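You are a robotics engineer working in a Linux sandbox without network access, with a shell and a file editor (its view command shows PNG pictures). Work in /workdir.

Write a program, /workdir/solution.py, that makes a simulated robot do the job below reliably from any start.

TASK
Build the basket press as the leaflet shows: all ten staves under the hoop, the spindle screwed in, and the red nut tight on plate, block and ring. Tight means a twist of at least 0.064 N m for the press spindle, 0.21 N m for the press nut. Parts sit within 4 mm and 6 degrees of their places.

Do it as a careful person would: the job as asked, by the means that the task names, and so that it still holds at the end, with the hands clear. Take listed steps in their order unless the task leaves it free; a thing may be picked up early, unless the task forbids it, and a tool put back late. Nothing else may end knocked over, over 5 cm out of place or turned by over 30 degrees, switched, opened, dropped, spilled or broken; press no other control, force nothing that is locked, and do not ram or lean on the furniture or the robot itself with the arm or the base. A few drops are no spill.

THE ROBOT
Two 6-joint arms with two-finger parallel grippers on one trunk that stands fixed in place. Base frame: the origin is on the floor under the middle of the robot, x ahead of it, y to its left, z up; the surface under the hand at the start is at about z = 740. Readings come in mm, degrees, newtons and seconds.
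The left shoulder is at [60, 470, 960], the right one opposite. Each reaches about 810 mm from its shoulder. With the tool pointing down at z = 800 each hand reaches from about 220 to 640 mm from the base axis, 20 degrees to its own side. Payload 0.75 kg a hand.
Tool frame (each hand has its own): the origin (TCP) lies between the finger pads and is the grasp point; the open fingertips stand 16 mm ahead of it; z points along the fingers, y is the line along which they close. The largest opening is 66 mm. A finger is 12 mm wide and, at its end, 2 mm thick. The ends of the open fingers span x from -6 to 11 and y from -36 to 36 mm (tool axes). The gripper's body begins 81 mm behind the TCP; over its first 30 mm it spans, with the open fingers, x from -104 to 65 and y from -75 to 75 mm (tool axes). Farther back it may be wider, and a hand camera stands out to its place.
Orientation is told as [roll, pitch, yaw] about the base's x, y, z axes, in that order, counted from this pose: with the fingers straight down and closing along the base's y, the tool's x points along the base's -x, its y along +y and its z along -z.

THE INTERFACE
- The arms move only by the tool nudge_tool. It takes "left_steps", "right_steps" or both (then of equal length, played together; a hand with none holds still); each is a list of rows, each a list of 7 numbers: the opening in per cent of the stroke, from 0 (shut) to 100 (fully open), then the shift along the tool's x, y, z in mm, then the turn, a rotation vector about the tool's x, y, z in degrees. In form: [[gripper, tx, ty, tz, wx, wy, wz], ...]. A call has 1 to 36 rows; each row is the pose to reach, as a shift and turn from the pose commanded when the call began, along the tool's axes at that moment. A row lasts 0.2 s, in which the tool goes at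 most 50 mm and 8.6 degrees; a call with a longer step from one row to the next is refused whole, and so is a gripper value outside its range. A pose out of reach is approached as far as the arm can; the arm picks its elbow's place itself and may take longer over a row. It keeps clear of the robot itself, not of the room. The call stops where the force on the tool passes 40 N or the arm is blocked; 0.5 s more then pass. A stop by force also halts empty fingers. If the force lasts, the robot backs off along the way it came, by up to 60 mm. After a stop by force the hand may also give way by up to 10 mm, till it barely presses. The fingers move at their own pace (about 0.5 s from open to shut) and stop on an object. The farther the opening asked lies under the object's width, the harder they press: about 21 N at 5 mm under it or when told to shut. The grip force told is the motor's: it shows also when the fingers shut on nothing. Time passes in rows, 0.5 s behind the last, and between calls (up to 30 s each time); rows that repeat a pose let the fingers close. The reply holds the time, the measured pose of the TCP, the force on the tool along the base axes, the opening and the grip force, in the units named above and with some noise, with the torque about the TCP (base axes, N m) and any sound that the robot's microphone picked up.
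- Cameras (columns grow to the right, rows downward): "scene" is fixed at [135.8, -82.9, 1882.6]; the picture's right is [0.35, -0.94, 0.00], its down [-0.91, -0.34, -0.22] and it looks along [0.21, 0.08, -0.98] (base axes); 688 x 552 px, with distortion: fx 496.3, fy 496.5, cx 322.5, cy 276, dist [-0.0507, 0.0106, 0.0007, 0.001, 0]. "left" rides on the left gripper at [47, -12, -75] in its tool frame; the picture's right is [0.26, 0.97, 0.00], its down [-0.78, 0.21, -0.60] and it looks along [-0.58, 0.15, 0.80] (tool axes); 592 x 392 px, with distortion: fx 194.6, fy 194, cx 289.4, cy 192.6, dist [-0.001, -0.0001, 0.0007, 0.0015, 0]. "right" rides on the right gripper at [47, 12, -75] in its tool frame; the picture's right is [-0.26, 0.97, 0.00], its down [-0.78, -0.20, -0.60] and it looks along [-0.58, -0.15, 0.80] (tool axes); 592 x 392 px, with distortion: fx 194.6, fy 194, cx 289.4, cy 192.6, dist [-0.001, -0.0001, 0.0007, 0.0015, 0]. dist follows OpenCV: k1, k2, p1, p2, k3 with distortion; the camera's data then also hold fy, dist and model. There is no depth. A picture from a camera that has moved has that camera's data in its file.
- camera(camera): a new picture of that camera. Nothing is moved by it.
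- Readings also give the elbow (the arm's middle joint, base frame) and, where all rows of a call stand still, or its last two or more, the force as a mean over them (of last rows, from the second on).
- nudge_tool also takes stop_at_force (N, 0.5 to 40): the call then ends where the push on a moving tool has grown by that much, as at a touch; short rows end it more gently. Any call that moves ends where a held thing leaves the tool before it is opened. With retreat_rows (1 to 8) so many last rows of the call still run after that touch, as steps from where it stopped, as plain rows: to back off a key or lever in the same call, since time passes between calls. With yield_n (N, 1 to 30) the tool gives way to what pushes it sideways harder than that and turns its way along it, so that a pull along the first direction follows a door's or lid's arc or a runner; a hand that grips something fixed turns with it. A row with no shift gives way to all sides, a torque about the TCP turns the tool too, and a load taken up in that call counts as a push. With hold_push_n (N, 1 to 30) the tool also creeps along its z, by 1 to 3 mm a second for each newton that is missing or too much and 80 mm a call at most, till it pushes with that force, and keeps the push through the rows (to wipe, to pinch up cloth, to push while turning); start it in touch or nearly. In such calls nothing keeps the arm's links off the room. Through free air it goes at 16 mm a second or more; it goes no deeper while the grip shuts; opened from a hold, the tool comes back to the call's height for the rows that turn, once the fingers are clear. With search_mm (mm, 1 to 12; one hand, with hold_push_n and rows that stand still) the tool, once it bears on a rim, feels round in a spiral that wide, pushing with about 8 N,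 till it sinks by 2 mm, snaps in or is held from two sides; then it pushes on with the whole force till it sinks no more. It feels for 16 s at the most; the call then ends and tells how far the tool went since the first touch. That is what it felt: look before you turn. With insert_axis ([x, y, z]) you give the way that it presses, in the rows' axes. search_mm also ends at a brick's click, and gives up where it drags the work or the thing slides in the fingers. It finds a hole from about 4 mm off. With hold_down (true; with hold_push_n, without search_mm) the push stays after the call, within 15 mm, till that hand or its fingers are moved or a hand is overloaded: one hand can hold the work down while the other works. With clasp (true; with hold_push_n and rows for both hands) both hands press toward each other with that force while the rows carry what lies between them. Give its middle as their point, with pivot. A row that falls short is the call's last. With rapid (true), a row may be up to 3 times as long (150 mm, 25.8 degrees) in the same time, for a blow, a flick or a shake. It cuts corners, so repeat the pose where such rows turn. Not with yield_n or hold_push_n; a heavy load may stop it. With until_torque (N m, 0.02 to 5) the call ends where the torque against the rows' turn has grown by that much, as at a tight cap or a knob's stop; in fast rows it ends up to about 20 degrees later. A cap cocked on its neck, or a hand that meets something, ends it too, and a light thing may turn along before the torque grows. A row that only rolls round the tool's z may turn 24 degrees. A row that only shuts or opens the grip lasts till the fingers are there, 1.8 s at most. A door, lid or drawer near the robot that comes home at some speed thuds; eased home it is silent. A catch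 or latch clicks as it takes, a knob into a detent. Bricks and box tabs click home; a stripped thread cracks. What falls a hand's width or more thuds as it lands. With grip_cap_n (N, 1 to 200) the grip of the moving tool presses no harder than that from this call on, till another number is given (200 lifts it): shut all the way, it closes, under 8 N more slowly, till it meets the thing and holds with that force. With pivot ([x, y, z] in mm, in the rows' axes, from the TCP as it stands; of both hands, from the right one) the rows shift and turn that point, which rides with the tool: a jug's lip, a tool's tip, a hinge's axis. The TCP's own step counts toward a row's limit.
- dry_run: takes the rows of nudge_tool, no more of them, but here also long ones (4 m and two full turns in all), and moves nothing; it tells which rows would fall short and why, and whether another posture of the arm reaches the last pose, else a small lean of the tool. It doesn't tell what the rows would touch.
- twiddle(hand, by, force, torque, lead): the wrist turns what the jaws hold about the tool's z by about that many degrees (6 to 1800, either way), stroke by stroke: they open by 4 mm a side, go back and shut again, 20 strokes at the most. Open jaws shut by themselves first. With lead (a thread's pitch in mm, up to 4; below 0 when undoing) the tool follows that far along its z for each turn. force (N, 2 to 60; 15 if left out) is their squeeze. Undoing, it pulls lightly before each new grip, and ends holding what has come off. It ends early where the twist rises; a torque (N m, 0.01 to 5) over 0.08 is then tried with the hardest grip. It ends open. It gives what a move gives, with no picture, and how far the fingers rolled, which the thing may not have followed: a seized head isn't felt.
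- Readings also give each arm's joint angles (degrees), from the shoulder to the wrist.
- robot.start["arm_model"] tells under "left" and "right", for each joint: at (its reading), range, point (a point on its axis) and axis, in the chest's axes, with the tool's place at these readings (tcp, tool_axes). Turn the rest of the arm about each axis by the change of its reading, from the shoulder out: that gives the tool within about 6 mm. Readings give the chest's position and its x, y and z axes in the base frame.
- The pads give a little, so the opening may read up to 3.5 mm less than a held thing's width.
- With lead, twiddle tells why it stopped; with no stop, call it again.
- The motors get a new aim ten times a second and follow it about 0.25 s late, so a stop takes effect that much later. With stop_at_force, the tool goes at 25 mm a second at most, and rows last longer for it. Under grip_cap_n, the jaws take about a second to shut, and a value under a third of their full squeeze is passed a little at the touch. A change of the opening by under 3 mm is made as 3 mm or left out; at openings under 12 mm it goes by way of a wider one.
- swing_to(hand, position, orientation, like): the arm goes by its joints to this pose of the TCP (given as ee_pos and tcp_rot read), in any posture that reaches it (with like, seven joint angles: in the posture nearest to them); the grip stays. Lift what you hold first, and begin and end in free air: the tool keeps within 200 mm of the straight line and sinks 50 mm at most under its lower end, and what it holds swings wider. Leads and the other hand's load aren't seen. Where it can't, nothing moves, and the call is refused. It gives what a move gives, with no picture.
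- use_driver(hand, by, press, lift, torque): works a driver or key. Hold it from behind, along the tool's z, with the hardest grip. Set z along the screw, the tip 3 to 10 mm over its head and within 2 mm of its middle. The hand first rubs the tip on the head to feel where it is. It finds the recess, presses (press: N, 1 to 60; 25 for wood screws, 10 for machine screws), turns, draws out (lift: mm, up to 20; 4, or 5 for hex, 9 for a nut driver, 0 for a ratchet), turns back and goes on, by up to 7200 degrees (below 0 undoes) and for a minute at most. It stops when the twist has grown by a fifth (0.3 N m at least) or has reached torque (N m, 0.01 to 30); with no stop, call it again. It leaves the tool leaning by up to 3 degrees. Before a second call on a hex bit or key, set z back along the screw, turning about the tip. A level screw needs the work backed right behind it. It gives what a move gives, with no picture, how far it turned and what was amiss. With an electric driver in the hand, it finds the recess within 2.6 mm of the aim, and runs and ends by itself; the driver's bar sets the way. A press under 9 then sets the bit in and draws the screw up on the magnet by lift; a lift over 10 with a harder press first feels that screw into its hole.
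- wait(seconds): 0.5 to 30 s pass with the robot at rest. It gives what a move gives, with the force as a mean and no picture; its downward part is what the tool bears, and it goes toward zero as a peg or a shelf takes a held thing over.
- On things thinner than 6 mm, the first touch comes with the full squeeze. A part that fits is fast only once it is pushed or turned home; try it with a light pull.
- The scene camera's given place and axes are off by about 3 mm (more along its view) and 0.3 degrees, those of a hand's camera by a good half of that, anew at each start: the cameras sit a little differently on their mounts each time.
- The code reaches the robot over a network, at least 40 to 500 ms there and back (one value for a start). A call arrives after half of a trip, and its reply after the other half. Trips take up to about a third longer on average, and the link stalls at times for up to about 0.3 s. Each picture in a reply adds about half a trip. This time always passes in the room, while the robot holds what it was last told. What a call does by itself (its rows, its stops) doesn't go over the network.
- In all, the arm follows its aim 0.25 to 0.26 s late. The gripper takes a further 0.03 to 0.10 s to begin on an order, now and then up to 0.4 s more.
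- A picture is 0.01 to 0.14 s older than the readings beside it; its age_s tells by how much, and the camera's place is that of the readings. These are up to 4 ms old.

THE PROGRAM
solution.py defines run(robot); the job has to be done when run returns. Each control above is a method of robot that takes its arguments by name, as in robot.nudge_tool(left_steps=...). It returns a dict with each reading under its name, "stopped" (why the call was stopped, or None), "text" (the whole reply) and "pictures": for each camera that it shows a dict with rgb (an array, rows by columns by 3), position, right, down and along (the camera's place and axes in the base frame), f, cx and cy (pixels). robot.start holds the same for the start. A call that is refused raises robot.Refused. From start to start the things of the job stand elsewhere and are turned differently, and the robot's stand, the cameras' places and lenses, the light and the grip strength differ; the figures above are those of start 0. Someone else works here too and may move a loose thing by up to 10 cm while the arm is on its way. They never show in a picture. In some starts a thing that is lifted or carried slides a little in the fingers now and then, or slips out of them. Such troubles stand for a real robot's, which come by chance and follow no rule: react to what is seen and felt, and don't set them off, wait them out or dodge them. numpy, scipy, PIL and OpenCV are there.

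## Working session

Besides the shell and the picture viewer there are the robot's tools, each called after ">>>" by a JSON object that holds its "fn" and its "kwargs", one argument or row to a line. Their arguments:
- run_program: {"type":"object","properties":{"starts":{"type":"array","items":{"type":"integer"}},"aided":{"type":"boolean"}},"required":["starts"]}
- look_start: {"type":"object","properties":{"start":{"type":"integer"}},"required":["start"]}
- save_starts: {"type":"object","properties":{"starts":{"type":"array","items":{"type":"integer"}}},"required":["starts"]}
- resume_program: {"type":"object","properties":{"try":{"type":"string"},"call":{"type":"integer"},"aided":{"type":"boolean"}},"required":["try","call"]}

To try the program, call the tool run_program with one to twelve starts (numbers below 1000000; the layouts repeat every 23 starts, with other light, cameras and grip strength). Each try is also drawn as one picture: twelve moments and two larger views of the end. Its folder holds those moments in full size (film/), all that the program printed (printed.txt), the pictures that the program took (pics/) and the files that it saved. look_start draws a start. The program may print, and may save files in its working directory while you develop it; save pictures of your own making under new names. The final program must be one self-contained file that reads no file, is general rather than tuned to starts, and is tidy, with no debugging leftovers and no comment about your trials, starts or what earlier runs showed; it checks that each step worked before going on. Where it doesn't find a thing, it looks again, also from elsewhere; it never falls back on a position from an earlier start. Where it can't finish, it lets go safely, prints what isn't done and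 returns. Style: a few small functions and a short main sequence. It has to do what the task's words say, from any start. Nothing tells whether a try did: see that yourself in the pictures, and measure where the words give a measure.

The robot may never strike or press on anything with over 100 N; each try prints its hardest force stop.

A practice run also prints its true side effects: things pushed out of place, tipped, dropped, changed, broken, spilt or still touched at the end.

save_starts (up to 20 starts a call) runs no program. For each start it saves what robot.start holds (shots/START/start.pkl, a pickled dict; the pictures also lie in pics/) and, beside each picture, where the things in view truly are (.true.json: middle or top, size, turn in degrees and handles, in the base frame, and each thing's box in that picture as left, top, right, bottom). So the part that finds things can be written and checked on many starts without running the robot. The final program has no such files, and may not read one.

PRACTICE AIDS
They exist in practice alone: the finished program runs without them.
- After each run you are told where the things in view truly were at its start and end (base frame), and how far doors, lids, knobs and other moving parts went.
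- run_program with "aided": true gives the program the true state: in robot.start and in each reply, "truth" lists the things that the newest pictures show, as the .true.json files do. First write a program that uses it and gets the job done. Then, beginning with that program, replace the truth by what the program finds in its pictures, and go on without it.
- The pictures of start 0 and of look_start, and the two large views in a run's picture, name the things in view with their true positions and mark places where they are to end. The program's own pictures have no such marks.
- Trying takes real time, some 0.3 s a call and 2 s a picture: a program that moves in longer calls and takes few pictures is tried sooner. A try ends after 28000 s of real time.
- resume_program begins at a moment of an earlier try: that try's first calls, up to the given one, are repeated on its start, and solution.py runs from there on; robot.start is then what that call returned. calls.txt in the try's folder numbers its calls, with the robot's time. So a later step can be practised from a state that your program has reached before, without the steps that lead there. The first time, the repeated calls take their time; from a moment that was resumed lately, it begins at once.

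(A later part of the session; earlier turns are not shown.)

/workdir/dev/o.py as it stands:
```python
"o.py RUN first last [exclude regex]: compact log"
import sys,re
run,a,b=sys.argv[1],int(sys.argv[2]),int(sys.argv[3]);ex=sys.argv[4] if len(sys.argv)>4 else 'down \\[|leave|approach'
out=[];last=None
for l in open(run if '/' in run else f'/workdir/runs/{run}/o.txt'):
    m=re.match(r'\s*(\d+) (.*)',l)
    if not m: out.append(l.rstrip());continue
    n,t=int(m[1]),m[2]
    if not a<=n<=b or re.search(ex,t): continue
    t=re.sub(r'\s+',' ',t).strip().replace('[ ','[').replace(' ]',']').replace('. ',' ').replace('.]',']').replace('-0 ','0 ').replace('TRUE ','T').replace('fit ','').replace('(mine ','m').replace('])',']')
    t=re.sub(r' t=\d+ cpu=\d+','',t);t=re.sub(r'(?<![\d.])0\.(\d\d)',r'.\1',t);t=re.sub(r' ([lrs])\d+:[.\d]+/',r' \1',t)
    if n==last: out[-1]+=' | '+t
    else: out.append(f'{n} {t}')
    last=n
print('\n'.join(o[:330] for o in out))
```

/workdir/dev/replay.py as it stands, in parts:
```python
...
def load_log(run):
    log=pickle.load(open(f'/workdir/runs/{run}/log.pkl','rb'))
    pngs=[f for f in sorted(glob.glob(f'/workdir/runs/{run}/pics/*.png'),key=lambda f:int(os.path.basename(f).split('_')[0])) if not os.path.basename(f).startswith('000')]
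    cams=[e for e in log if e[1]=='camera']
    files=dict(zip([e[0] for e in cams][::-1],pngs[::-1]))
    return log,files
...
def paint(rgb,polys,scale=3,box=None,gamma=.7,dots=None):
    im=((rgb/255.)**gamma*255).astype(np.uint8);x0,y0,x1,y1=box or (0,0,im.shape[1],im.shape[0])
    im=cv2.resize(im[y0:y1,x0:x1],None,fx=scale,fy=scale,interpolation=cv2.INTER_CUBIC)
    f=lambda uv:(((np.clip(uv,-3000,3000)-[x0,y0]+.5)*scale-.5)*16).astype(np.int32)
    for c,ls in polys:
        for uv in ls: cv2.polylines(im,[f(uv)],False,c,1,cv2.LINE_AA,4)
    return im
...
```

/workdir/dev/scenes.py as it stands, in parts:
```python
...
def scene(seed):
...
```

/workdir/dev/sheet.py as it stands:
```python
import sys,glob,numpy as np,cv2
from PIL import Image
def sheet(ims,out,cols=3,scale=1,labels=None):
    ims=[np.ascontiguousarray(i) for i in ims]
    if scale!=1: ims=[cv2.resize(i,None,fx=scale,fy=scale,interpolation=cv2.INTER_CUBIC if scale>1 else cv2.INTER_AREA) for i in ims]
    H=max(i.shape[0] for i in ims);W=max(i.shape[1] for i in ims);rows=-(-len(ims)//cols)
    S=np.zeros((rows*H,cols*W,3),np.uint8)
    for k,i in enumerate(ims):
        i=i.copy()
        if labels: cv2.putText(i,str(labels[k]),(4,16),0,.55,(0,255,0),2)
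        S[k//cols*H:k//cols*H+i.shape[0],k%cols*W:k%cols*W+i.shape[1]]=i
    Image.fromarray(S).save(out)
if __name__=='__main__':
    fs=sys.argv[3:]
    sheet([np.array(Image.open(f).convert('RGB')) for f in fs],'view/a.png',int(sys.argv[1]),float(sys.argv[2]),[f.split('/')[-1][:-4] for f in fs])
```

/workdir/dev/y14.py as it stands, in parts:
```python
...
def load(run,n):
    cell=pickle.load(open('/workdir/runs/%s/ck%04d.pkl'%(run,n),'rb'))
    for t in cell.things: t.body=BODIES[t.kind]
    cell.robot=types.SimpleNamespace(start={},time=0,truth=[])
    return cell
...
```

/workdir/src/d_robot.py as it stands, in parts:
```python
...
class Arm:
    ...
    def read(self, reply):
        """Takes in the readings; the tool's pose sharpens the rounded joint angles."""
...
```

>>> {"fn": "run_program", "kwargs": {
  "starts": [92,93,94,95,96,98,99,100,102,103,106,109]
}}

```text
start 92: the program ran to its end; ended at 1771 s after 967 calls; force stops 0; side effects: none; picture: runs/052_start92/film.png
truly, at the start (base frame, mm): oak stave middle [404.0, 340.0, 800.0], turned -91.0 degrees; oak stave middle [404.0, 298.0, 800.0], turned -91.0 degrees; oak stave middle [403.0, 256.0, 800.0], turned -91.0 degrees; oak stave middle [403.0, 214.0, 800.0], turned -91.0 degrees; oak stave middle [402.0, 172.0, 800.0], turned -91.0 degrees; oak stave middle [484.0, 340.0, 800.0], turned -91.0 degrees; oak stave middle [484.0, 298.0, 800.0], turned -91.0 degrees; oak stave middle [483.0, 256.0, 800.0], turned -91.0 degrees; oak stave middle [483.0, 214.0, 800.0], turned -91.0 degrees; oak stave middle [482.0, 172.0, 800.0], turned -91.0 degrees; basket hoop middle [598.0, -126.0, 749.0], turned -75.0 degrees; press plate middle [739.0, -366.0, 784.0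], turned -80.0 degrees; pressure block middle [306.0, -347.0, 751.0], turned -99.0 degrees; thrust ring middle [333.0, -151.0, 745.0], turned -152.0 degrees; press spindle middle [482.0, -315.0, 819.0], turned -93.0 degrees; press nut middle [407.0, 50.0, 753.0], turned 139.0 degrees
truly, at the end (base frame, mm): oak stave middle [527.0, -19.0, 832.0], turned 161.0 degrees; oak stave middle [498.0, 69.0, 832.0], turned 53.0 degrees; oak stave middle [592.0, 69.0, 832.0], turned 127.0 degrees; oak stave middle [603.0, 35.0, 832.0], turned -90.0 degrees; oak stave middle [500.0, 2.0, 832.0], turned 126.0 degrees; oak stave middle [488.0, 35.0, 832.0], turned 90.0 degrees; oak stave middle [592.0, 1.0, 832.0], turned 54.0 degrees; oak stave middle [527.0, 90.0, 832.0], turned -162.0 degrees; oak stave middle [563.0, 90.0, 832.0], turned 162.0 degrees; basket hoop middle [547.0, 36.0, 876.0], turned -77.0 degrees; press plate middle [545.0, 35.0, 826.0], turned -39.0 degrees; pressure block middle [544.0, 35.0, 881.0], turned -179.0 degrees; thrust ring middle [544.0, 35.0, 897.0], turned 101.0 degrees; press nut middle [545.0, 35.0, 915.0], turned 53.0 degrees; pressure gauge middle [468.0, 520.0, 790.0], turned -90.0 degrees; stave holder middle [429.0, 260.0, 754.0], turned -89.0 degrees
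The press is built.

start 93: the program ran to its end; ended at 1810 s after 1021 calls; force stops 0; side effects: none; picture: runs/052_start93/film.png
truly, at the start (base frame, mm): oak stave middle [462.0, 387.0, 800.0], turned -60.0 degrees; oak stave middle [483.0, 350.0, 800.0], turned -60.0 degrees; oak stave middle [503.0, 314.0, 800.0], turned -60.0 degrees; oak stave middle [524.0, 277.0, 800.0], turned -60.0 degrees; oak stave middle [545.0, 241.0, 800.0], turned -60.0 degrees; oak stave middle [532.0, 426.0, 800.0], turned -60.0 degrees; oak stave middle [552.0, 390.0, 800.0], turned -60.0 degrees; oak stave middle [573.0, 353.0, 800.0], turned -60.0 degrees; oak stave middle [594.0, 316.0, 800.0], turned -60.0 degrees; oak stave middle [614.0, 280.0, 800.0], turned -60.0 degrees; basket hoop middle [346.0, 71.0, 749.0], turned 171.0 degrees; press plate middle [565.0, -136.0, 784.0], turned 108.0 degrees; thrust ring middle [394.0, -144.0, 745.0], turned -20.0 degrees; press spindle middle [474.0, -316.0, 819.0], turned -107.0 degrees; press nut middle [361.0, 287.0, 753.0], turned 163.0 degrees; pressure gauge middle [468.0, 520.0, 790.0], turned -90.0 degrees
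truly, at the end (base frame, mm): oak stave middle [527.0, 90.0, 832.0], turned -162.0 degrees; oak stave middle [488.0, 35.0, 832.0], turned -90.0 degrees; oak stave middle [499.0, 1.0, 832.0], turned -54.0 degrees; oak stave middle [592.0, 1.0, 832.0], turned -126.0 degrees; oak stave middle [591.0, 69.0, 832.0], turned -54.0 degrees; oak stave middle [499.0, 69.0, 832.0], turned -126.0 degrees; oak stave middle [562.0, 90.0, 832.0], turned 162.0 degrees; oak stave middle [527.0, -19.0, 832.0], turned -18.0 degrees; oak stave middle [563.0, -19.0, 832.0], turned -162.0 degrees; oak stave middle [603.0, 35.0, 832.0], turned -90.0 degrees; basket hoop middle [545.0, 35.0, 876.0], turned -129.0 degrees; press plate middle [545.0, 35.0, 826.0], turned -177.0 degrees; pressure block middle [545.0, 35.0, 881.0], turned -108.0 degrees; thrust ring middle [545.0, 35.0, 897.0], turned 59.0 degrees; press nut middle [545.0, 35.0, 915.0], turned 24.0 degrees; pressure gauge middle [468.0, 520.0, 790.0], turned -90.0 degrees
The press is built.

start 94: the program ran to its end; ended at 3396 s after 1806 calls; force stops 0; side effects: none; picture: runs/052_start94/film.png
truly, at the start (base frame, mm): oak stave middle [505.0, 367.0, 800.0], turned -89.0 degrees; oak stave middle [506.0, 325.0, 800.0], turned -89.0 degrees; oak stave middle [506.0, 283.0, 800.0], turned -89.0 degrees; oak stave middle [507.0, 241.0, 800.0], turned -89.0 degrees; oak stave middle [507.0, 199.0, 800.0], turned -89.0 degrees; oak stave middle [585.0, 368.0, 800.0], turned -89.0 degrees; oak stave middle [586.0, 326.0, 800.0], turned -89.0 degrees; oak stave middle [586.0, 284.0, 800.0], turned -89.0 degrees; oak stave middle [587.0, 242.0, 800.0], turned -89.0 degrees; oak stave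 middle [587.0, 200.0, 800.0], turned -89.0 degrees; basket hoop middle [454.0, -169.0, 749.0], turned 21.0 degrees; press plate middle [629.0, -130.0, 784.0], turned -97.0 degrees; pressure block middle [697.0, -254.0, 751.0], turned 116.0 degrees; thrust ring middle [368.0, -310.0, 745.0], turned -49.0 degrees; press spindle middle [580.0, -358.0, 819.0], turned -120.0 degrees; press nut middle [361.0, 90.0, 753.0], turned 173.0 degrees
truly, at the end (base frame, mm): oak stave middle [487.0, 35.0, 832.0], turned 89.0 degrees; oak stave middle [592.0, 1.0, 832.0], turned 55.0 degrees; oak stave middle [562.0, 87.0, 832.0], turned 162.0 degrees; oak stave middle [589.0, 67.0, 832.0], turned 126.0 degrees; oak stave middle [528.0, 87.0, 832.0], turned -162.0 degrees; oak stave middle [528.0, -17.0, 832.0], turned -18.0 degrees; oak stave middle [498.0, 1.0, 832.0], turned -54.0 degrees; oak stave middle [500.0, 67.0, 832.0], turned -126.0 degrees; basket hoop middle [544.0, 34.0, 876.0], turned 101.0 degrees; press plate middle [545.0, 35.0, 826.0], turned -40.0 degrees; pressure block middle [545.0, 34.0, 881.0], turned 160.0 degrees; thrust ring middle [545.0, 35.0, 897.0], turned -134.0 degrees; press spindle middle [545.0, 35.0, 845.0], turned 5.0 degrees; press nut middle [317.0, -136.0, 753.0], turned -119.0 degrees; pressure gauge middle [468.0, 520.0, 790.0], turned -90.0 degrees; sight glass middle [545.0, 520.0, 787.0], turned -90.0 degrees
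Trouble with the block: the block is not where it was.
Trouble with the ring: the ring slipped from the fingers.
Trouble with starting the nut: the nut slipped from the fingers.
Trouble with starting the nut: the nut does not go into its place.
Trouble with starting the nut: the nut does not go into its place.
Trouble with starting the nut: the nut does not go into its place.
Trouble with starting the nut: the nut does not go into its place.
Trouble with starting the nut: the nut does not go into its place.
Not done: starting the nut, tightening the nut, the last look

start 95: the program ran to its end; ended at 2103 s after 966 calls; force stops 0; side effects: none; picture: runs/052_start95/film.png
truly, at the start (base frame, mm): oak stave middle [528.0, 350.0, 800.0], turned -98.0 degrees; oak stave middle [523.0, 308.0, 800.0], turned -98.0 degrees; oak stave middle [517.0, 267.0, 800.0], turned -98.0 degrees; oak stave middle [511.0, 225.0, 800.0], turned -98.0 degrees; oak stave middle [505.0, 183.0, 800.0], turned -98.0 degrees; oak stave middle [608.0, 339.0, 800.0], turned -98.0 degrees; oak stave middle [602.0, 297.0, 800.0], turned -98.0 degrees; oak stave middle [596.0, 256.0, 800.0], turned -98.0 degrees; oak stave middle [590.0, 214.0, 800.0], turned -98.0 degrees; oak stave middle [585.0, 172.0, 800.0], turned -98.0 degrees; basket hoop middle [366.0, -120.0, 749.0], turned 165.0 degrees; press plate middle [562.0, -127.0, 784.0], turned 68.0 degrees; pressure block middle [710.0, -265.0, 751.0], turned 131.0 degrees; thrust ring middle [491.0, -375.0, 745.0], turned -175.0 degrees; press spindle middle [558.0, -246.0, 819.0], turned -119.0 degrees; press nut middle [410.0, 58.0, 753.0], turned 139.0 degrees
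truly, at the end (base frame, mm): oak stave middle [591.0, 2.0, 832.0], turned 54.0 degrees; oak stave middle [563.0, 89.0, 832.0], turned 162.0 degrees; oak stave middle [591.0, 69.0, 832.0], turned 126.0 degrees; oak stave middle [527.0, 90.0, 832.0], turned -162.0 degrees; oak stave middle [563.0, -19.0, 832.0], turned 18.0 degrees; oak stave middle [500.0, 67.0, 832.0], turned -126.0 degrees; oak stave middle [527.0, -20.0, 832.0], turned -18.0 degrees; oak stave middle [488.0, 35.0, 832.0], turned -90.0 degrees; oak stave middle [499.0, 1.0, 832.0], turned -53.0 degrees; oak stave middle [599.0, 35.0, 832.0], turned -90.0 degrees; basket hoop middle [546.0, 35.0, 876.0], turned -139.0 degrees; press plate middle [546.0, 35.0, 826.0], turned 41.0 degrees; pressure block middle [545.0, 36.0, 881.0], turned 146.0 degrees; thrust ring middle [545.0, 35.0, 897.0], turned 107.0 degrees; press nut middle [545.0, 35.0, 915.0], turned 51.0 degrees; pressure gauge middle [468.0, 520.0, 790.0], turned -90.0 degrees
The press is built.

start 96: the program ran to its end; ended at 1754 s after 968 calls; force stops 0; side effects: none; picture: runs/052_start96/film.png
truly, at the start (base frame, mm): oak stave middle [410.0, 440.0, 800.0], turned -88.0 degrees; oak stave middle [411.0, 399.0, 800.0], turned -88.0 degrees; oak stave middle [412.0, 357.0, 800.0], turned -88.0 degrees; oak stave middle [414.0, 315.0, 800.0], turned -88.0 degrees; oak stave middle [415.0, 273.0, 800.0], turned -88.0 degrees; oak stave middle [490.0, 443.0, 800.0], turned -88.0 degrees; oak stave middle [491.0, 401.0, 800.0], turned -88.0 degrees; oak stave middle [492.0, 359.0, 800.0], turned -88.0 degrees; oak stave middle [494.0, 317.0, 800.0], turned -88.0 degrees; oak stave middle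 [495.0, 275.0, 800.0], turned -88.0 degrees; basket hoop middle [482.0, -135.0, 749.0], turned -89.0 degrees; press plate middle [627.0, -36.0, 784.0], turned -89.0 degrees; pressure block middle [459.0, -299.0, 751.0], turned -10.0 degrees; thrust ring middle [373.0, -147.0, 745.0], turned 3.0 degrees; press spindle middle [567.0, -308.0, 819.0], turned -81.0 degrees; press nut middle [347.0, 102.0, 753.0], turned -96.0 degrees
truly, at the end (base frame, mm): oak stave middle [563.0, 31.0, 832.0], turned 18.0 degrees; oak stave middle [498.0, 51.0, 832.0], turned 126.0 degrees; oak stave middle [591.0, 51.0, 832.0], turned -126.0 degrees; oak stave middle [498.0, 119.0, 832.0], turned 54.0 degrees; oak stave middle [603.0, 85.0, 832.0], turned -90.0 degrees; oak stave middle [487.0, 86.0, 832.0], turned 90.0 degrees; oak stave middle [528.0, 30.0, 832.0], turned 162.0 degrees; oak stave middle [527.0, 139.0, 832.0], turned -162.0 degrees; oak stave middle [563.0, 140.0, 832.0], turned 162.0 degrees; oak stave middle [592.0, 119.0, 832.0], turned 126.0 degrees; basket hoop middle [545.0, 85.0, 876.0], turned -168.0 degrees; press plate middle [545.0, 85.0, 826.0], turned -86.0 degrees; pressure block middle [546.0, 86.0, 881.0], turned -85.0 degrees; thrust ring middle [545.0, 85.0, 897.0], turned -88.0 degrees; press spindle middle [545.0, 85.0, 845.0], turned 57.0 degrees; press nut middle [545.0, 85.0, 915.0], turned 25.0 degrees
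The press is built.

start 98: the program ran to its end; ended at 2548 s after 1357 calls; force stops 0; side effects: none; picture: runs/052_start98/film.png
truly, at the start (base frame, mm): oak stave middle [577.0, 419.0, 800.0], turned -112.0 degrees; oak stave middle [562.0, 380.0, 800.0], turned -112.0 degrees; oak stave middle [546.0, 341.0, 800.0], turned -112.0 degrees; oak stave middle [531.0, 302.0, 800.0], turned -112.0 degrees; oak stave middle [515.0, 263.0, 800.0], turned -112.0 degrees; oak stave middle [652.0, 389.0, 800.0], turned -112.0 degrees; oak stave middle [636.0, 350.0, 800.0], turned -112.0 degrees; oak stave middle [620.0, 311.0, 800.0], turned -112.0 degrees; oak stave middle [605.0, 272.0, 800.0], turned -112.0 degrees; oak stave middle [589.0, 233.0, 800.0], turned -112.0 degrees; basket hoop middle [363.0, 8.0, 749.0], turned 80.0 degrees; press plate middle [583.0, -101.0, 784.0], turned -105.0 degrees; pressure block middle [434.0, -310.0, 751.0], turned -60.0 degrees; thrust ring middle [526.0, -233.0, 745.0], turned -64.0 degrees; press spindle middle [580.0, -318.0, 819.0], turned -121.0 degrees; press nut middle [412.0, 213.0, 753.0], turned -21.0 degrees
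truly, at the end (base frame, mm): oak stave middle [527.0, 90.0, 832.0], turned 18.0 degrees; oak stave middle [592.0, 69.0, 832.0], turned -54.0 degrees; oak stave middle [563.0, 90.0, 832.0], turned -18.0 degrees; oak stave middle [563.0, -20.0, 832.0], turned -162.0 degrees; oak stave middle [501.0, 68.0, 832.0], turned -126.0 degrees; oak stave middle [603.0, 35.0, 832.0], turned -90.0 degrees; oak stave middle [528.0, -19.0, 832.0], turned 162.0 degrees; oak stave middle [487.0, 35.0, 832.0], turned 90.0 degrees; oak stave middle [498.0, 1.0, 832.0], turned -54.0 degrees; oak stave middle [591.0, 1.0, 832.0], turned -126.0 degrees; basket hoop middle [545.0, 34.0, 876.0], turned 12.0 degrees; press plate middle [545.0, 34.0, 826.0], turned -111.0 degrees; pressure block middle [545.0, 35.0, 881.0], turned 58.0 degrees; thrust ring middle [545.0, 36.0, 897.0], turned -5.0 degrees; press nut middle [545.0, 35.0, 915.0], turned -162.0 degrees; pressure gauge middle [468.0, 520.0, 790.0], turned -90.0 degrees
Trouble with the ring: a place is out of the right arm's reach.
The press is built.

start 99: the program ran to its end; ended at 2049 s after 1023 calls; force stops 0; side effects: none; picture: runs/052_start99/film.png
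truly, at the start (base frame, mm): oak stave middle [493.0, 403.0, 800.0], turned -88.0 degrees; oak stave middle [495.0, 361.0, 800.0], turned -88.0 degrees; oak stave middle [496.0, 319.0, 800.0], turned -88.0 degrees; oak stave middle [497.0, 277.0, 800.0], turned -88.0 degrees; oak stave middle [499.0, 235.0, 800.0], turned -88.0 degrees; oak stave middle [573.0, 405.0, 800.0], turned -88.0 degrees; oak stave middle [575.0, 363.0, 800.0], turned -88.0 degrees; oak stave middle [576.0, 321.0, 800.0], turned -88.0 degrees; oak stave middle [577.0, 279.0, 800.0], turned -88.0 degrees; oak stave middle [579.0, 237.0, 800.0], turned -88.0 degrees; basket hoop middle [348.0, -131.0, 749.0], turned -174.0 degrees; press plate middle [587.0, -79.0, 784.0], turned 80.0 degrees; pressure block middle [498.0, -213.0, 751.0], turned -59.0 degrees; thrust ring middle [314.0, -266.0, 745.0], turned -2.0 degrees; press spindle middle [640.0, -307.0, 819.0], turned -57.0 degrees; press nut middle [347.0, 124.0, 753.0], turned -109.0 degrees
truly, at the end (base frame, mm): oak stave middle [527.0, -20.0, 832.0], turned 162.0 degrees; oak stave middle [591.0, 69.0, 832.0], turned 126.0 degrees; oak stave middle [498.0, 69.0, 832.0], turned -125.0 degrees; oak stave middle [527.0, 90.0, 832.0], turned -162.0 degrees; oak stave middle [603.0, 35.0, 832.0], turned -90.0 degrees; oak stave middle [563.0, -20.0, 832.0], turned 18.0 degrees; oak stave middle [562.0, 90.0, 832.0], turned 162.0 degrees; oak stave middle [488.0, 35.0, 832.0], turned 90.0 degrees; oak stave middle [498.0, 1.0, 832.0], turned -54.0 degrees; oak stave middle [591.0, 1.0, 832.0], turned -126.0 degrees; basket hoop middle [546.0, 34.0, 876.0], turned -180.0 degrees; press plate middle [545.0, 36.0, 826.0], turned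 62.0 degrees; pressure block middle [545.0, 36.0, 881.0], turned 29.0 degrees; thrust ring middle [545.0, 36.0, 897.0], turned 102.0 degrees; press nut middle [545.0, 35.0, 915.0], turned 19.0 degrees; pressure gauge middle [468.0, 520.0, 790.0], turned -90.0 degrees
The press is built.

start 100: the program ran to its end; ended at 2489 s after 1100 calls; force stops 0; side effects: none; picture: runs/052_start100/film.png
truly, at the start (base frame, mm): oak stave middle [495.0, 265.0, 800.0], turned -83.0 degrees; oak stave middle [500.0, 224.0, 800.0], turned -83.0 degrees; oak stave middle [505.0, 182.0, 800.0], turned -83.0 degrees; oak stave middle [510.0, 140.0, 800.0], turned -83.0 degrees; oak stave middle [515.0, 99.0, 800.0], turned -83.0 degrees; oak stave middle [574.0, 275.0, 800.0], turned -83.0 degrees; oak stave middle [579.0, 233.0, 800.0], turned -83.0 degrees; oak stave middle [584.0, 191.0, 800.0], turned -83.0 degrees; oak stave middle [589.0, 150.0, 800.0], turned -83.0 degrees; oak stave middle [594.0, 108.0, 800.0], turned -83.0 degrees; basket hoop middle [394.0, -242.0, 749.0], turned 88.0 degrees; press plate middle [569.0, -209.0, 784.0], turned -63.0 degrees; pressure block middle [739.0, -337.0, 751.0], turned -97.0 degrees; thrust ring middle [430.0, -423.0, 745.0], turned 3.0 degrees; press spindle middle [559.0, -356.0, 819.0], turned -119.0 degrees; press nut middle [376.0, -95.0, 753.0], turned 8.0 degrees
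truly, at the end (base frame, mm): oak stave middle [499.0, -99.0, 832.0], turned 126.0 degrees; oak stave middle [592.0, -99.0, 832.0], turned -126.0 degrees; oak stave middle [488.0, -65.0, 832.0], turned -90.0 degrees; oak stave middle [528.0, -119.0, 832.0], turned 162.0 degrees; oak stave middle [563.0, -10.0, 832.0], turned -18.0 degrees; oak stave middle [527.0, -10.0, 832.0], turned -162.0 degrees; oak stave middle [603.0, -65.0, 832.0], turned -90.0 degrees; oak stave middle [591.0, -31.0, 832.0], turned -54.0 degrees; oak stave middle [499.0, -31.0, 832.0], turned -126.0 degrees; oak stave middle [563.0, -119.0, 832.0], turned -162.0 degrees; basket hoop middle [545.0, -64.0, 876.0], turned -153.0 degrees; press plate middle [545.0, -65.0, 826.0], turned -47.0 degrees; pressure block middle [545.0, -65.0, 881.0], turned -66.0 degrees; thrust ring middle [545.0, -65.0, 897.0], turned -73.0 degrees; press nut middle [545.0, -65.0, 915.0], turned -68.0 degrees; pressure gauge middle [468.0, 420.0, 790.0], turned -90.0 degrees
The press is built.

start 102: the program ran to its end; ended at 2699 s after 1139 calls; force stops 0; side effects: none; picture: runs/052_start102/film.png
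truly, at the start (base frame, mm): oak stave middle [520.0, 455.0, 800.0], turned -104.0 degrees; oak stave middle [510.0, 415.0, 800.0], turned -104.0 degrees; oak stave middle [499.0, 374.0, 800.0], turned -104.0 degrees; oak stave middle [489.0, 333.0, 800.0], turned -104.0 degrees; oak stave middle [479.0, 292.0, 800.0], turned -104.0 degrees; oak stave middle [597.0, 436.0, 800.0], turned -104.0 degrees; oak stave middle [587.0, 395.0, 800.0], turned -104.0 degrees; oak stave middle [577.0, 354.0, 800.0], turned -104.0 degrees; oak stave middle [567.0, 314.0, 800.0], turned -104.0 degrees; oak stave middle [557.0, 273.0, 800.0], turned -104.0 degrees; basket hoop middle [433.0, -112.0, 749.0], turned -7.0 degrees; press plate middle [603.0, -6.0, 784.0], turned 117.0 degrees; pressure block middle [630.0, -131.0, 751.0], turned -19.0 degrees; thrust ring middle [620.0, -286.0, 745.0], turned -144.0 degrees; press spindle middle [525.0, -250.0, 819.0], turned -103.0 degrees; press nut middle [308.0, 137.0, 753.0], turned -170.0 degrees
truly, at the end (base frame, mm): oak stave middle [603.0, 135.0, 832.0], turned -90.0 degrees; oak stave middle [563.0, 80.0, 832.0], turned 18.0 degrees; oak stave middle [499.0, 102.0, 832.0], turned 126.0 degrees; oak stave middle [487.0, 135.0, 832.0], turned 90.0 degrees; oak stave middle [527.0, 81.0, 832.0], turned 162.0 degrees; oak stave middle [591.0, 169.0, 832.0], turned 126.0 degrees; oak stave middle [527.0, 190.0, 832.0], turned 18.0 degrees; oak stave middle [498.0, 169.0, 832.0], turned 54.0 degrees; oak stave middle [591.0, 102.0, 832.0], turned -126.0 degrees; oak stave middle [563.0, 190.0, 832.0], turned 162.0 degrees; basket hoop middle [544.0, 134.0, 876.0], turned -47.0 degrees; press plate middle [545.0,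 135.0, 826.0], turned 102.0 degrees; pressure block middle [544.0, 135.0, 881.0], turned -44.0 degrees; thrust ring middle [546.0, 135.0, 897.0], turned -23.0 degrees; press spindle middle [545.0, 135.0, 845.0], turned 139.0 degrees; press nut middle [545.0, 135.0, 915.0], turned -135.0 degrees
Trouble with the hoop: stopped in row 5 (left hand): the arm was blocked; the commanded pose is now the measured one.
Trouble with the plate: the plate slipped from the fingers.
The press is built.

start 103: the program ran to its end; ended at 2254 s after 1143 calls; force stops 0; side effects: none; picture: runs/052_start103/film.png
truly, at the start (base frame, mm): oak stave middle [530.0, 280.0, 800.0], turned -92.0 degrees; oak stave middle [528.0, 238.0, 800.0], turned -92.0 degrees; oak stave middle [526.0, 196.0, 800.0], turned -92.0 degrees; oak stave middle [525.0, 154.0, 800.0], turned -92.0 degrees; oak stave middle [523.0, 112.0, 800.0], turned -92.0 degrees; oak stave middle [610.0, 277.0, 800.0], turned -92.0 degrees; oak stave middle [608.0, 235.0, 800.0], turned -92.0 degrees; oak stave middle [606.0, 193.0, 800.0], turned -92.0 degrees; oak stave middle [605.0, 151.0, 800.0], turned -92.0 degrees; oak stave middle [603.0, 109.0, 800.0], turned -92.0 degrees; basket hoop middle [320.0, -204.0, 749.0], turned -96.0 degrees; press plate middle [625.0, -204.0, 784.0], turned -12.0 degrees; pressure block middle [468.0, -286.0, 751.0], turned 175.0 degrees; thrust ring middle [520.0, -404.0, 745.0], turned 92.0 degrees; press spindle middle [642.0, -415.0, 819.0], turned -115.0 degrees; press nut middle [406.0, 108.0, 753.0], turned -10.0 degrees
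truly, at the end (base frame, mm): oak stave middle [499.0, -99.0, 832.0], turned 126.0 degrees; oak stave middle [602.0, -65.0, 832.0], turned -89.0 degrees; oak stave middle [527.0, -120.0, 832.0], turned 162.0 degrees; oak stave middle [591.0, -31.0, 832.0], turned -54.0 degrees; oak stave middle [487.0, -65.0, 832.0], turned -90.0 degrees; oak stave middle [498.0, -31.0, 832.0], turned -126.0 degrees; oak stave middle [563.0, -11.0, 832.0], turned -18.0 degrees; oak stave middle [527.0, -10.0, 832.0], turned -162.0 degrees; oak stave middle [592.0, -99.0, 832.0], turned -126.0 degrees; oak stave middle [562.0, -119.0, 832.0], turned -162.0 degrees; basket hoop middle [546.0, -65.0, 876.0], turned 64.0 degrees; press plate middle [545.0, -66.0, 826.0], turned 15.0 degrees; pressure block middle [545.0, -65.0, 881.0], turned -18.0 degrees; thrust ring middle [545.0, -65.0, 897.0], turned 40.0 degrees; press nut middle [545.0, -65.0, 915.0], turned -77.0 degrees; pressure gauge middle [468.0, 420.0, 790.0], turned -90.0 degrees
The press is built.

start 106: the program ran to its end; ended at 1931 s after 1009 calls; force stops 0; side effects: none; picture: runs/052_start106/film.png
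truly, at the start (base frame, mm): oak stave middle [537.0, 374.0, 800.0], turned -80.0 degrees; oak stave middle [544.0, 333.0, 800.0], turned -80.0 degrees; oak stave middle [551.0, 292.0, 800.0], turned -80.0 degrees; oak stave middle [559.0, 250.0, 800.0], turned -80.0 degrees; oak stave middle [566.0, 209.0, 800.0], turned -80.0 degrees; oak stave middle [616.0, 388.0, 800.0], turned -80.0 degrees; oak stave middle [623.0, 347.0, 800.0], turned -80.0 degrees; oak stave middle [630.0, 306.0, 800.0], turned -80.0 degrees; oak stave middle [637.0, 264.0, 800.0], turned -80.0 degrees; oak stave middle [645.0, 223.0, 800.0], turned -80.0 degrees; basket hoop middle [514.0, -168.0, 749.0], turned -95.0 degrees; press plate middle [374.0, 71.0, 784.0], turned 126.0 degrees; pressure block middle [712.0, -236.0, 751.0], turned -56.0 degrees; thrust ring middle [399.0, -296.0, 745.0], turned -102.0 degrees; press spindle middle [540.0, -315.0, 819.0], turned -118.0 degrees; press nut middle [342.0, 221.0, 753.0], turned 178.0 degrees
truly, at the end (base frame, mm): oak stave middle [591.0, 68.0, 832.0], turned 126.0 degrees; oak stave middle [528.0, 90.0, 832.0], turned -162.0 degrees; oak stave middle [563.0, 89.0, 832.0], turned 162.0 degrees; oak stave middle [488.0, 35.0, 832.0], turned -90.0 degrees; oak stave middle [592.0, 1.0, 832.0], turned -126.0 degrees; oak stave middle [501.0, 3.0, 832.0], turned -54.0 degrees; oak stave middle [527.0, -20.0, 832.0], turned -18.0 degrees; oak stave middle [501.0, 67.0, 832.0], turned -126.0 degrees; oak stave middle [603.0, 35.0, 832.0], turned -90.0 degrees; basket hoop middle [547.0, 35.0, 876.0], turned -126.0 degrees; press plate middle [545.0, 35.0, 826.0], turned 35.0 degrees; pressure block middle [545.0, 35.0, 881.0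], turned -26.0 degrees; thrust ring middle [545.0, 35.0, 897.0], turned 17.0 degrees; press nut middle [545.0, 35.0, 915.0], turned 49.0 degrees; sight glass middle [545.0, 520.0, 787.0], turned -90.0 degrees; spindle holder middle [540.0, -316.0, 760.0], turned -118.0 degrees
The press is built.

start 109: the program ran to its end; ended at 2160 s after 1072 calls; force stops 0; side effects: none; picture: runs/052_start109/film.png
truly, at the start (base frame, mm): oak stave middle [504.0, 369.0, 800.0], turned -71.0 degrees; oak stave middle [518.0, 329.0, 800.0], turned -71.0 degrees; oak stave middle [532.0, 290.0, 800.0], turned -71.0 degrees; oak stave middle [545.0, 250.0, 800.0], turned -71.0 degrees; oak stave middle [559.0, 210.0, 800.0], turned -71.0 degrees; oak stave middle [580.0, 395.0, 800.0], turned -71.0 degrees; oak stave middle [594.0, 355.0, 800.0], turned -71.0 degrees; oak stave middle [607.0, 315.0, 800.0], turned -71.0 degrees; oak stave middle [621.0, 276.0, 800.0], turned -71.0 degrees; oak stave middle [635.0, 236.0, 800.0], turned -71.0 degrees; basket hoop middle [332.0, 24.0, 749.0], turned -152.0 degrees; press plate middle [533.0, -107.0, 784.0], turned -85.0 degrees; pressure block middle [697.0, -230.0, 751.0], turned 161.0 degrees; thrust ring middle [385.0, -218.0, 745.0], turned 172.0 degrees; press spindle middle [593.0, -274.0, 819.0], turned -69.0 degrees; press nut middle [276.0, 287.0, 753.0], turned 157.0 degrees
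truly, at the end (base frame, mm): oak stave middle [562.0, 33.0, 832.0], turned -162.0 degrees; oak stave middle [589.0, 117.0, 832.0], turned 126.0 degrees; oak stave middle [562.0, 137.0, 832.0], turned 162.0 degrees; oak stave middle [528.0, 140.0, 832.0], turned 18.0 degrees; oak stave middle [497.0, 120.0, 832.0], turned -126.0 degrees; oak stave middle [488.0, 85.0, 832.0], turned -90.0 degrees; oak stave middle [499.0, 52.0, 832.0], turned -54.0 degrees; oak stave middle [599.0, 85.0, 832.0], turned -90.0 degrees; oak stave middle [527.0, 30.0, 832.0], turned -18.0 degrees; oak stave middle [589.0, 53.0, 832.0], turned -126.0 degrees; basket hoop middle [543.0, 86.0, 876.0], turned -24.0 degrees; press plate middle [544.0, 86.0, 826.0], turned -11.0 degrees; pressure block middle [545.0, 86.0, 881.0], turned 162.0 degrees; thrust ring middle [545.0, 85.0, 897.0], turned -93.0 degrees; press spindle middle [545.0, 85.0, 845.0], turned 158.0 degrees; press nut middle [545.0, 85.0, 915.0], turned 29.0 degrees
The press is built.
```

```bash
cd /workdir; n=$(grep "nut slipped" runs/052_start94/o.txt | head -1 | awk '{print $1}'); echo $n; python3 dev/o.py 052_start94 $((n-25)) $((n+110)) | cut -c1-240 | head -60
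```

```text
989
967 base 15 .54* .55 .54 r375 l247 | ring 1 .85* r43 | ring 1 .44* l11 | height 3.4 owed 2.4
971 base 15 .60* .61 r247 l277 | guess ring .72* .70 | placed [0.4 -1.1 0.1 0 0.1 0] | STEP ['starting the nut'] | plan nut L2/w30/t30/z24/d0 to seat
976 base 18 .53* .54 .54 l67 | nut 1 .31* .79* l72
978 nut 1 .77* l72
985 gripped 29.4 miss [0.4 0.5 0.1] [-0.7 -0.5 0.1]
988 nut 1 .72* l60 | in hand [-0.1 0.1 0.2 0 -0.5 -0.1]
989 REPLY nudge_tool stopped in row 6 (left hand): the held thing left the tool; the commanded pose is now the measured one [] | TROUBLE the nut slipped from the fingers
995 base 19 .62* .65 r281
997 base 19 .52* .54 .56 r365
999 base 19 .59* .58 r562
1004 base 19 .44* .49 .44 l350
1007 base 19 .56* .58 l338
1009 base 19 .44* .45 .44 l618
1010 guess nut | searched -1.00 None [5000 0 753] [0 0 1]
1029 find nut [(.57, [268.0, 90.0], (.44, [692.0, -66.0], (.29, [658.0, -20.0], (.36, [516.0, 138.0]] | plan nut L3/w30/t30/z24/d0 to seat
1032 nut 1 .67* .70 l78
1034 nut 1 .64* .70 l74
1039 gripped 28.3 miss [0.3 -0.5 0.4] [-0.5 -0.3 0.4]
1042 nut 1 .48* .52 .62* l53 | in hand [-2.3 0.5 5.5 0.7 2.3 -0.3]
1044 base 16 .50* .50 .50 l311 | nut 1 .66* .65 l55
1049 base 16 .55* .56 l318 r238 | nut 1 .62* .65 l52 | nut 1 .27* r17 | align [0 0.1 1.3 0 0.3 0]
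1058 pulled [-2 1.8 17.8] [-5.3 3.5 -2.3]
1062 base 16 .56* .57 l323 r236 | nut 1 .68* .68 l52 | nut 1 .27* r17 | align [-0.6 -0.5 -4.3 0.1 0.2 0.1]
1074 pulled [-0.9 1.6 18.5] [-4.8 3.7 -2.7]
1078 base 16 .56* .58 l322 r235 | nut 1 .72* .70 l52 | nut 1 .27* r17 | align [-1.3 -1.3 -3.7 0.4 0.7 -0.4]
1083 base 16 .58* .58 l318 r239 | nut 1 .70* .68 l51 | nut 1 .27* r17 | align [0.6 0.6 0.7 0 0.3 -0.1]
1094 pulled [-0.7 1.7 19] [-5.3 4.2 -3.5]
1098 base 16 .57* .57 l324 r236 | nut 1 .66* .68 l52 | nut 1 .27* r17 | align [-1.4 -0.4 -3.4 0.1 0.5 -0]
```

```bash
cd /workdir; python3 - <<'E'
import sys;sys.path.insert(0,'dev')
from replay import *
log,files=load_log('052_start94')
ims=[]
for n in (976,978,988,1032,1034,1042,1044,1048):
    k=min(files,key=lambda m:abs(m-n));rgb=np.array(Image.open(files[k]).convert('RGB'));print(k,files[k][-14:])
    ims.append(paint(rgb,[],330/200,(190,110,390,310),.8))
sheet(ims,'view/a.png',4)
E
grep -E "TROUBLE|plan nut|in hand|find nut|searched" runs/052_start94/o.txt | awk '$1>1100' | cut -c1-130 | head -20
```

```text
976 /1033_left.png
978 /1035_left.png
988 /1045_left.png
1032 /1089_left.png
1034 /1091_left.png
1042 /1099_left.png
1044 /1101_left.png
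1048 /1105_left.png
1125 TROUBLE the nut does not go into its place t=2120 cpu=306
1177   find nut [(0.53, [358.0, 136.0]), (0.39, [692.0, -66.0]), (0.29, [660.0, -18.0]), (0.05, [638.0, -6.0])]
1179 plan nut L3/w30/t40/z24/d0 to seat t=2263 cpu=329
1190   in hand [-0.2  0.2  0.8  0.1 -1.4 -0.1] 
1281 TROUBLE the nut does not go into its place t=2420 cpu=354
1317 plan nut L4/w30/t40/z24/d0 to seat t=2524 cpu=376
1331   in hand [-1.4  0.5 -0.6  0.3 -1.7  0.3] 
1441 TROUBLE the nut does not go into its place t=2703 cpu=412
1501   find nut [(0.52, [302.0, 142.0]), (0.33, [660.0, -18.0]), (0.4, [684.0, -60.0]), (0.12, [638.0, -6.0])]
1526   find nut [(0.52, [302.0, 142.0]), (0.28, [876.0, -382.0]), (0.27, [874.0, -416.0]), (0.32, [684.0, -66.0])]
1528 plan nut L2/w30/t30/z24/d0 to seat t=2920 cpu=447
1542   in hand [-0.5  0.2 -0.9 -0.  -2.  -0.1] 
1638 TROUBLE the nut does not go into its place t=3083 cpu=472
1670 plan nut R4/w30/t40/z24/d0 to seat t=3156 cpu=493
1683   in hand [-2.   0.  -0.3 -0.  -0.4 -0. ] 
1775 TROUBLE the nut does not go into its place t=3311 cpu=517
```

View /workdir/view/a.png

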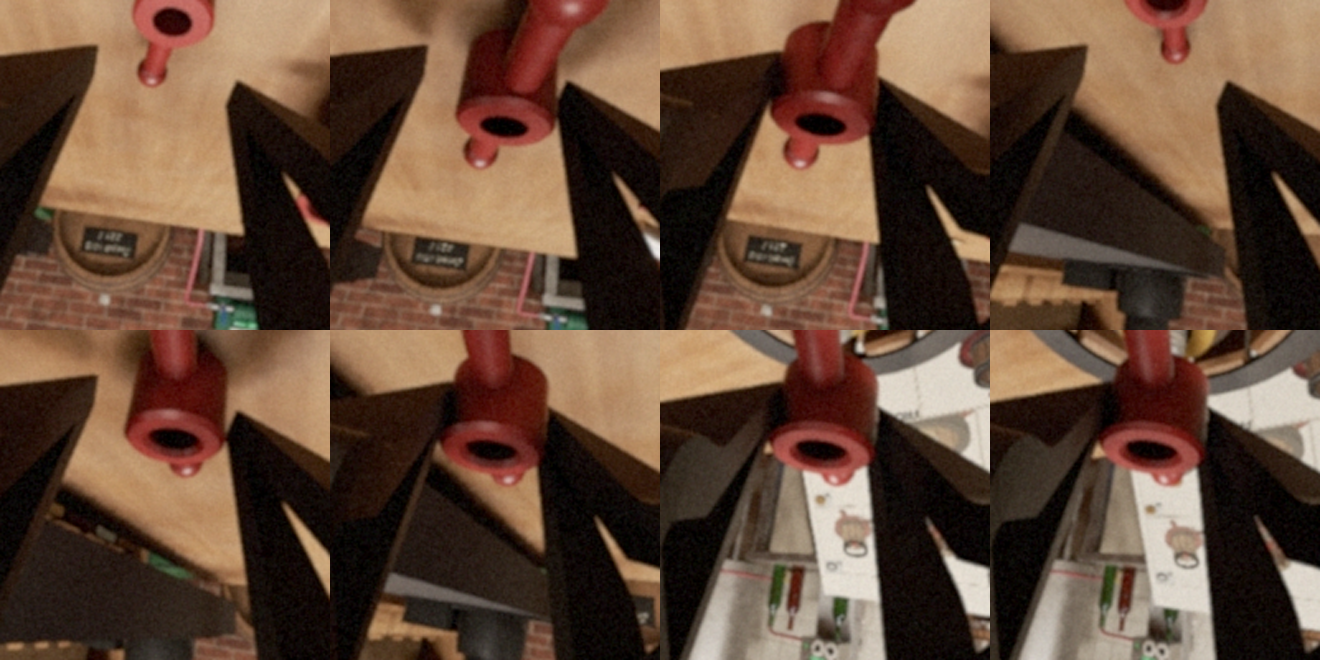

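```bash
cd /workdir; export OMP_NUM_THREADS=1; python3 - <<'E'
import pickle,glob,os,re
for d in sorted(glob.glob('runs/0[345]*')):
    if not os.path.exists(d+'/o.txt') or not os.path.exists(d+'/log.pkl'): continue
    txt=open(d+'/o.txt').read()
    ev=[(int(m[1]),m[2]) for m in re.finditer(r'(?m)^\s*(\d+) TROUBLE the (hoop|ring|block|plate|nut) slipped',txt)]
    if not ev: continue
    log=pickle.load(open(d+'/log.pkl','rb'));out=[]
    for n,kind in ev:
        t=[t for e in log if n+3<e[0]<n+40 and e[1]=='camera' for t in e[3].get('truth') or [] if kind in t['name'].split()[-1]]
        out.append('%s@%d%s:%s'%(kind,n,'i'*(('%d INJECT'%n) in txt),(t[0]['tilt'],t[0]['centre']) if t else '?'))
    print(d[5:],*out)
E
python3 - <<'E'
import json,glob
f=sorted(glob.glob('/workdir/shots/*/pics/*scene.true.json')+glob.glob('/workdir/shots/*/*scene.true.json'))[0]
j=json.load(open(f));j=j if isinstance(j,list) else j.get('things',j)
for t in j:
    if any(k in t['name'] for k in('ring','block','nut','hoop')): print(t)
E
```

```text
037_start25 plate@733:(0, [621.0, -185.0, 784.0])
037_start27 hoop@425:(0, [398.0, -55.0, 749.0]) ring@975:(0, [368.0, -151.0, 745.0])
039_start29 ring@959:(0, [356.0, -260.0, 745.0])
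040_start38 hoop@890i:(180, [441.0, -384.0, 749.0])
044_start55 hoop@517:?
045_start65 ring@761:?
047_start78 block@925:?
048_start83 hoop@538:?
048_start86 ring@910:?
048_start87 ring@1003:?
048_start88 plate@702:?
052_start102 plate@684:?
052_start94 ring@889:? nut@989:?
{'name': 'basket hoop', 'centre': [598.0, -126.0, 749.0], 'size': [138.0, 138.0, 19.0], 'yaw': -75.0, 'tilt': 0, 'foot_top_z': [740.0, 759.0], 'box': [375, 183, 432, 239]}
{'name': 'pressure block', 'centre': [306.0, -347.0, 751.0], 'size': [52.0, 52.0, 22.0], 'yaw': -99.0, 'tilt': 0, 'foot_top_z': [740.0, 762.0], 'box': [445, 346, 468, 359]}
{'name': 'thrust ring', 'centre': [333.0, -151.0, 745.0], 'size': [36.0, 36.0, 10.0], 'yaw': -152.0, 'tilt': 0, 'foot_top_z': [740.0, 750.0], 'box': [369, 309, 385, 324]}
{'name': 'press nut', 'centre': [407.0, 50.0, 753.0], 'size': [30.0, 106.0, 26.0], 'yaw': 139.0, 'tilt': 0, 'foot_top_z': [740.0, 766.0], 'box': [310, 265, 320, 276]}
```

```bash
cd /workdir; export OMP_NUM_THREADS=1; python3 - <<'E'
import sys,re;sys.path.insert(0,'dev')
from replay import *
ims=[]
for run,n0 in (('045_start65',761),('048_start86',910),('048_start87',1003),('052_start94',889),('047_start78',925),('039_start29',959)):
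    log,files=load_log(run);txt=open('runs/%s/o.txt'%run).read()
    g=[int(m[1]) for m in re.finditer(r'(?m)^\s*(\d+)\s+gripped',txt)]
    for n in (max(x for x in g if x<n0),min(x for x in g if x>n0)):
        k=max(m for m in files if m<n);rgb=np.array(Image.open(files[k]).convert('RGB'))
        x0=225 if 'left' in files[k] else 215
        ims.append(paint(rgb,[],300/150,(x0,90,x0+150,240),.7))
sheet(ims,'view/a.png',4)
E
```

```text
(no output)
```

View /workdir/view/a.png

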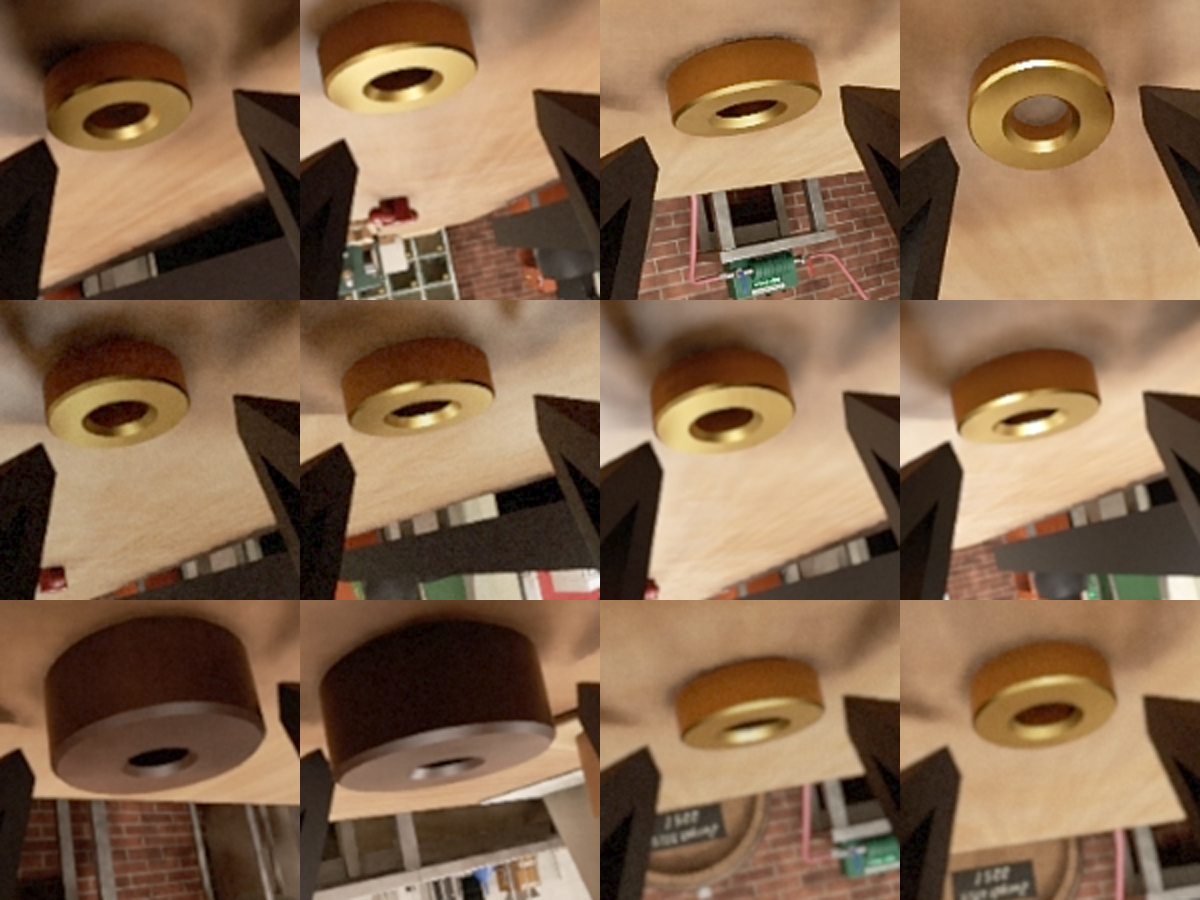

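```bash
cd /workdir; export OMP_NUM_THREADS=1; python3 - <<'E'
import sys,re;sys.path.insert(0,'dev')
from replay import *
ims=[]
run,n0='047_start78',925
log,files=load_log(run);txt=open('runs/%s/o.txt'%run).read()
g=[int(m[1]) for m in re.finditer(r'(?m)^\s*(\d+)\s+gripped',txt)]
for n in (max(x for x in g if x<n0),min(x for x in g if x>n0)):
    ks=sorted(m for m in files if m<n)[-2:]+sorted(m for m in files if m>n)[:1]
    for k in ks:
        rgb=np.array(Image.open(files[k]).convert('RGB'));print(k,end=' ')
        y0=40 if k==ks[0] else 95
        ims.append(paint(rgb,[],420/140,(205,y0,345,y0+140),.55))
sheet(ims,'view/a.png',3)
E
ls view | head -40 | tr '\n' ' '
```

```text
913 915 924 968 970 982 a.png a1.png a2.png a3.png b.png m0.png m1.png m2.png m3.png 
```

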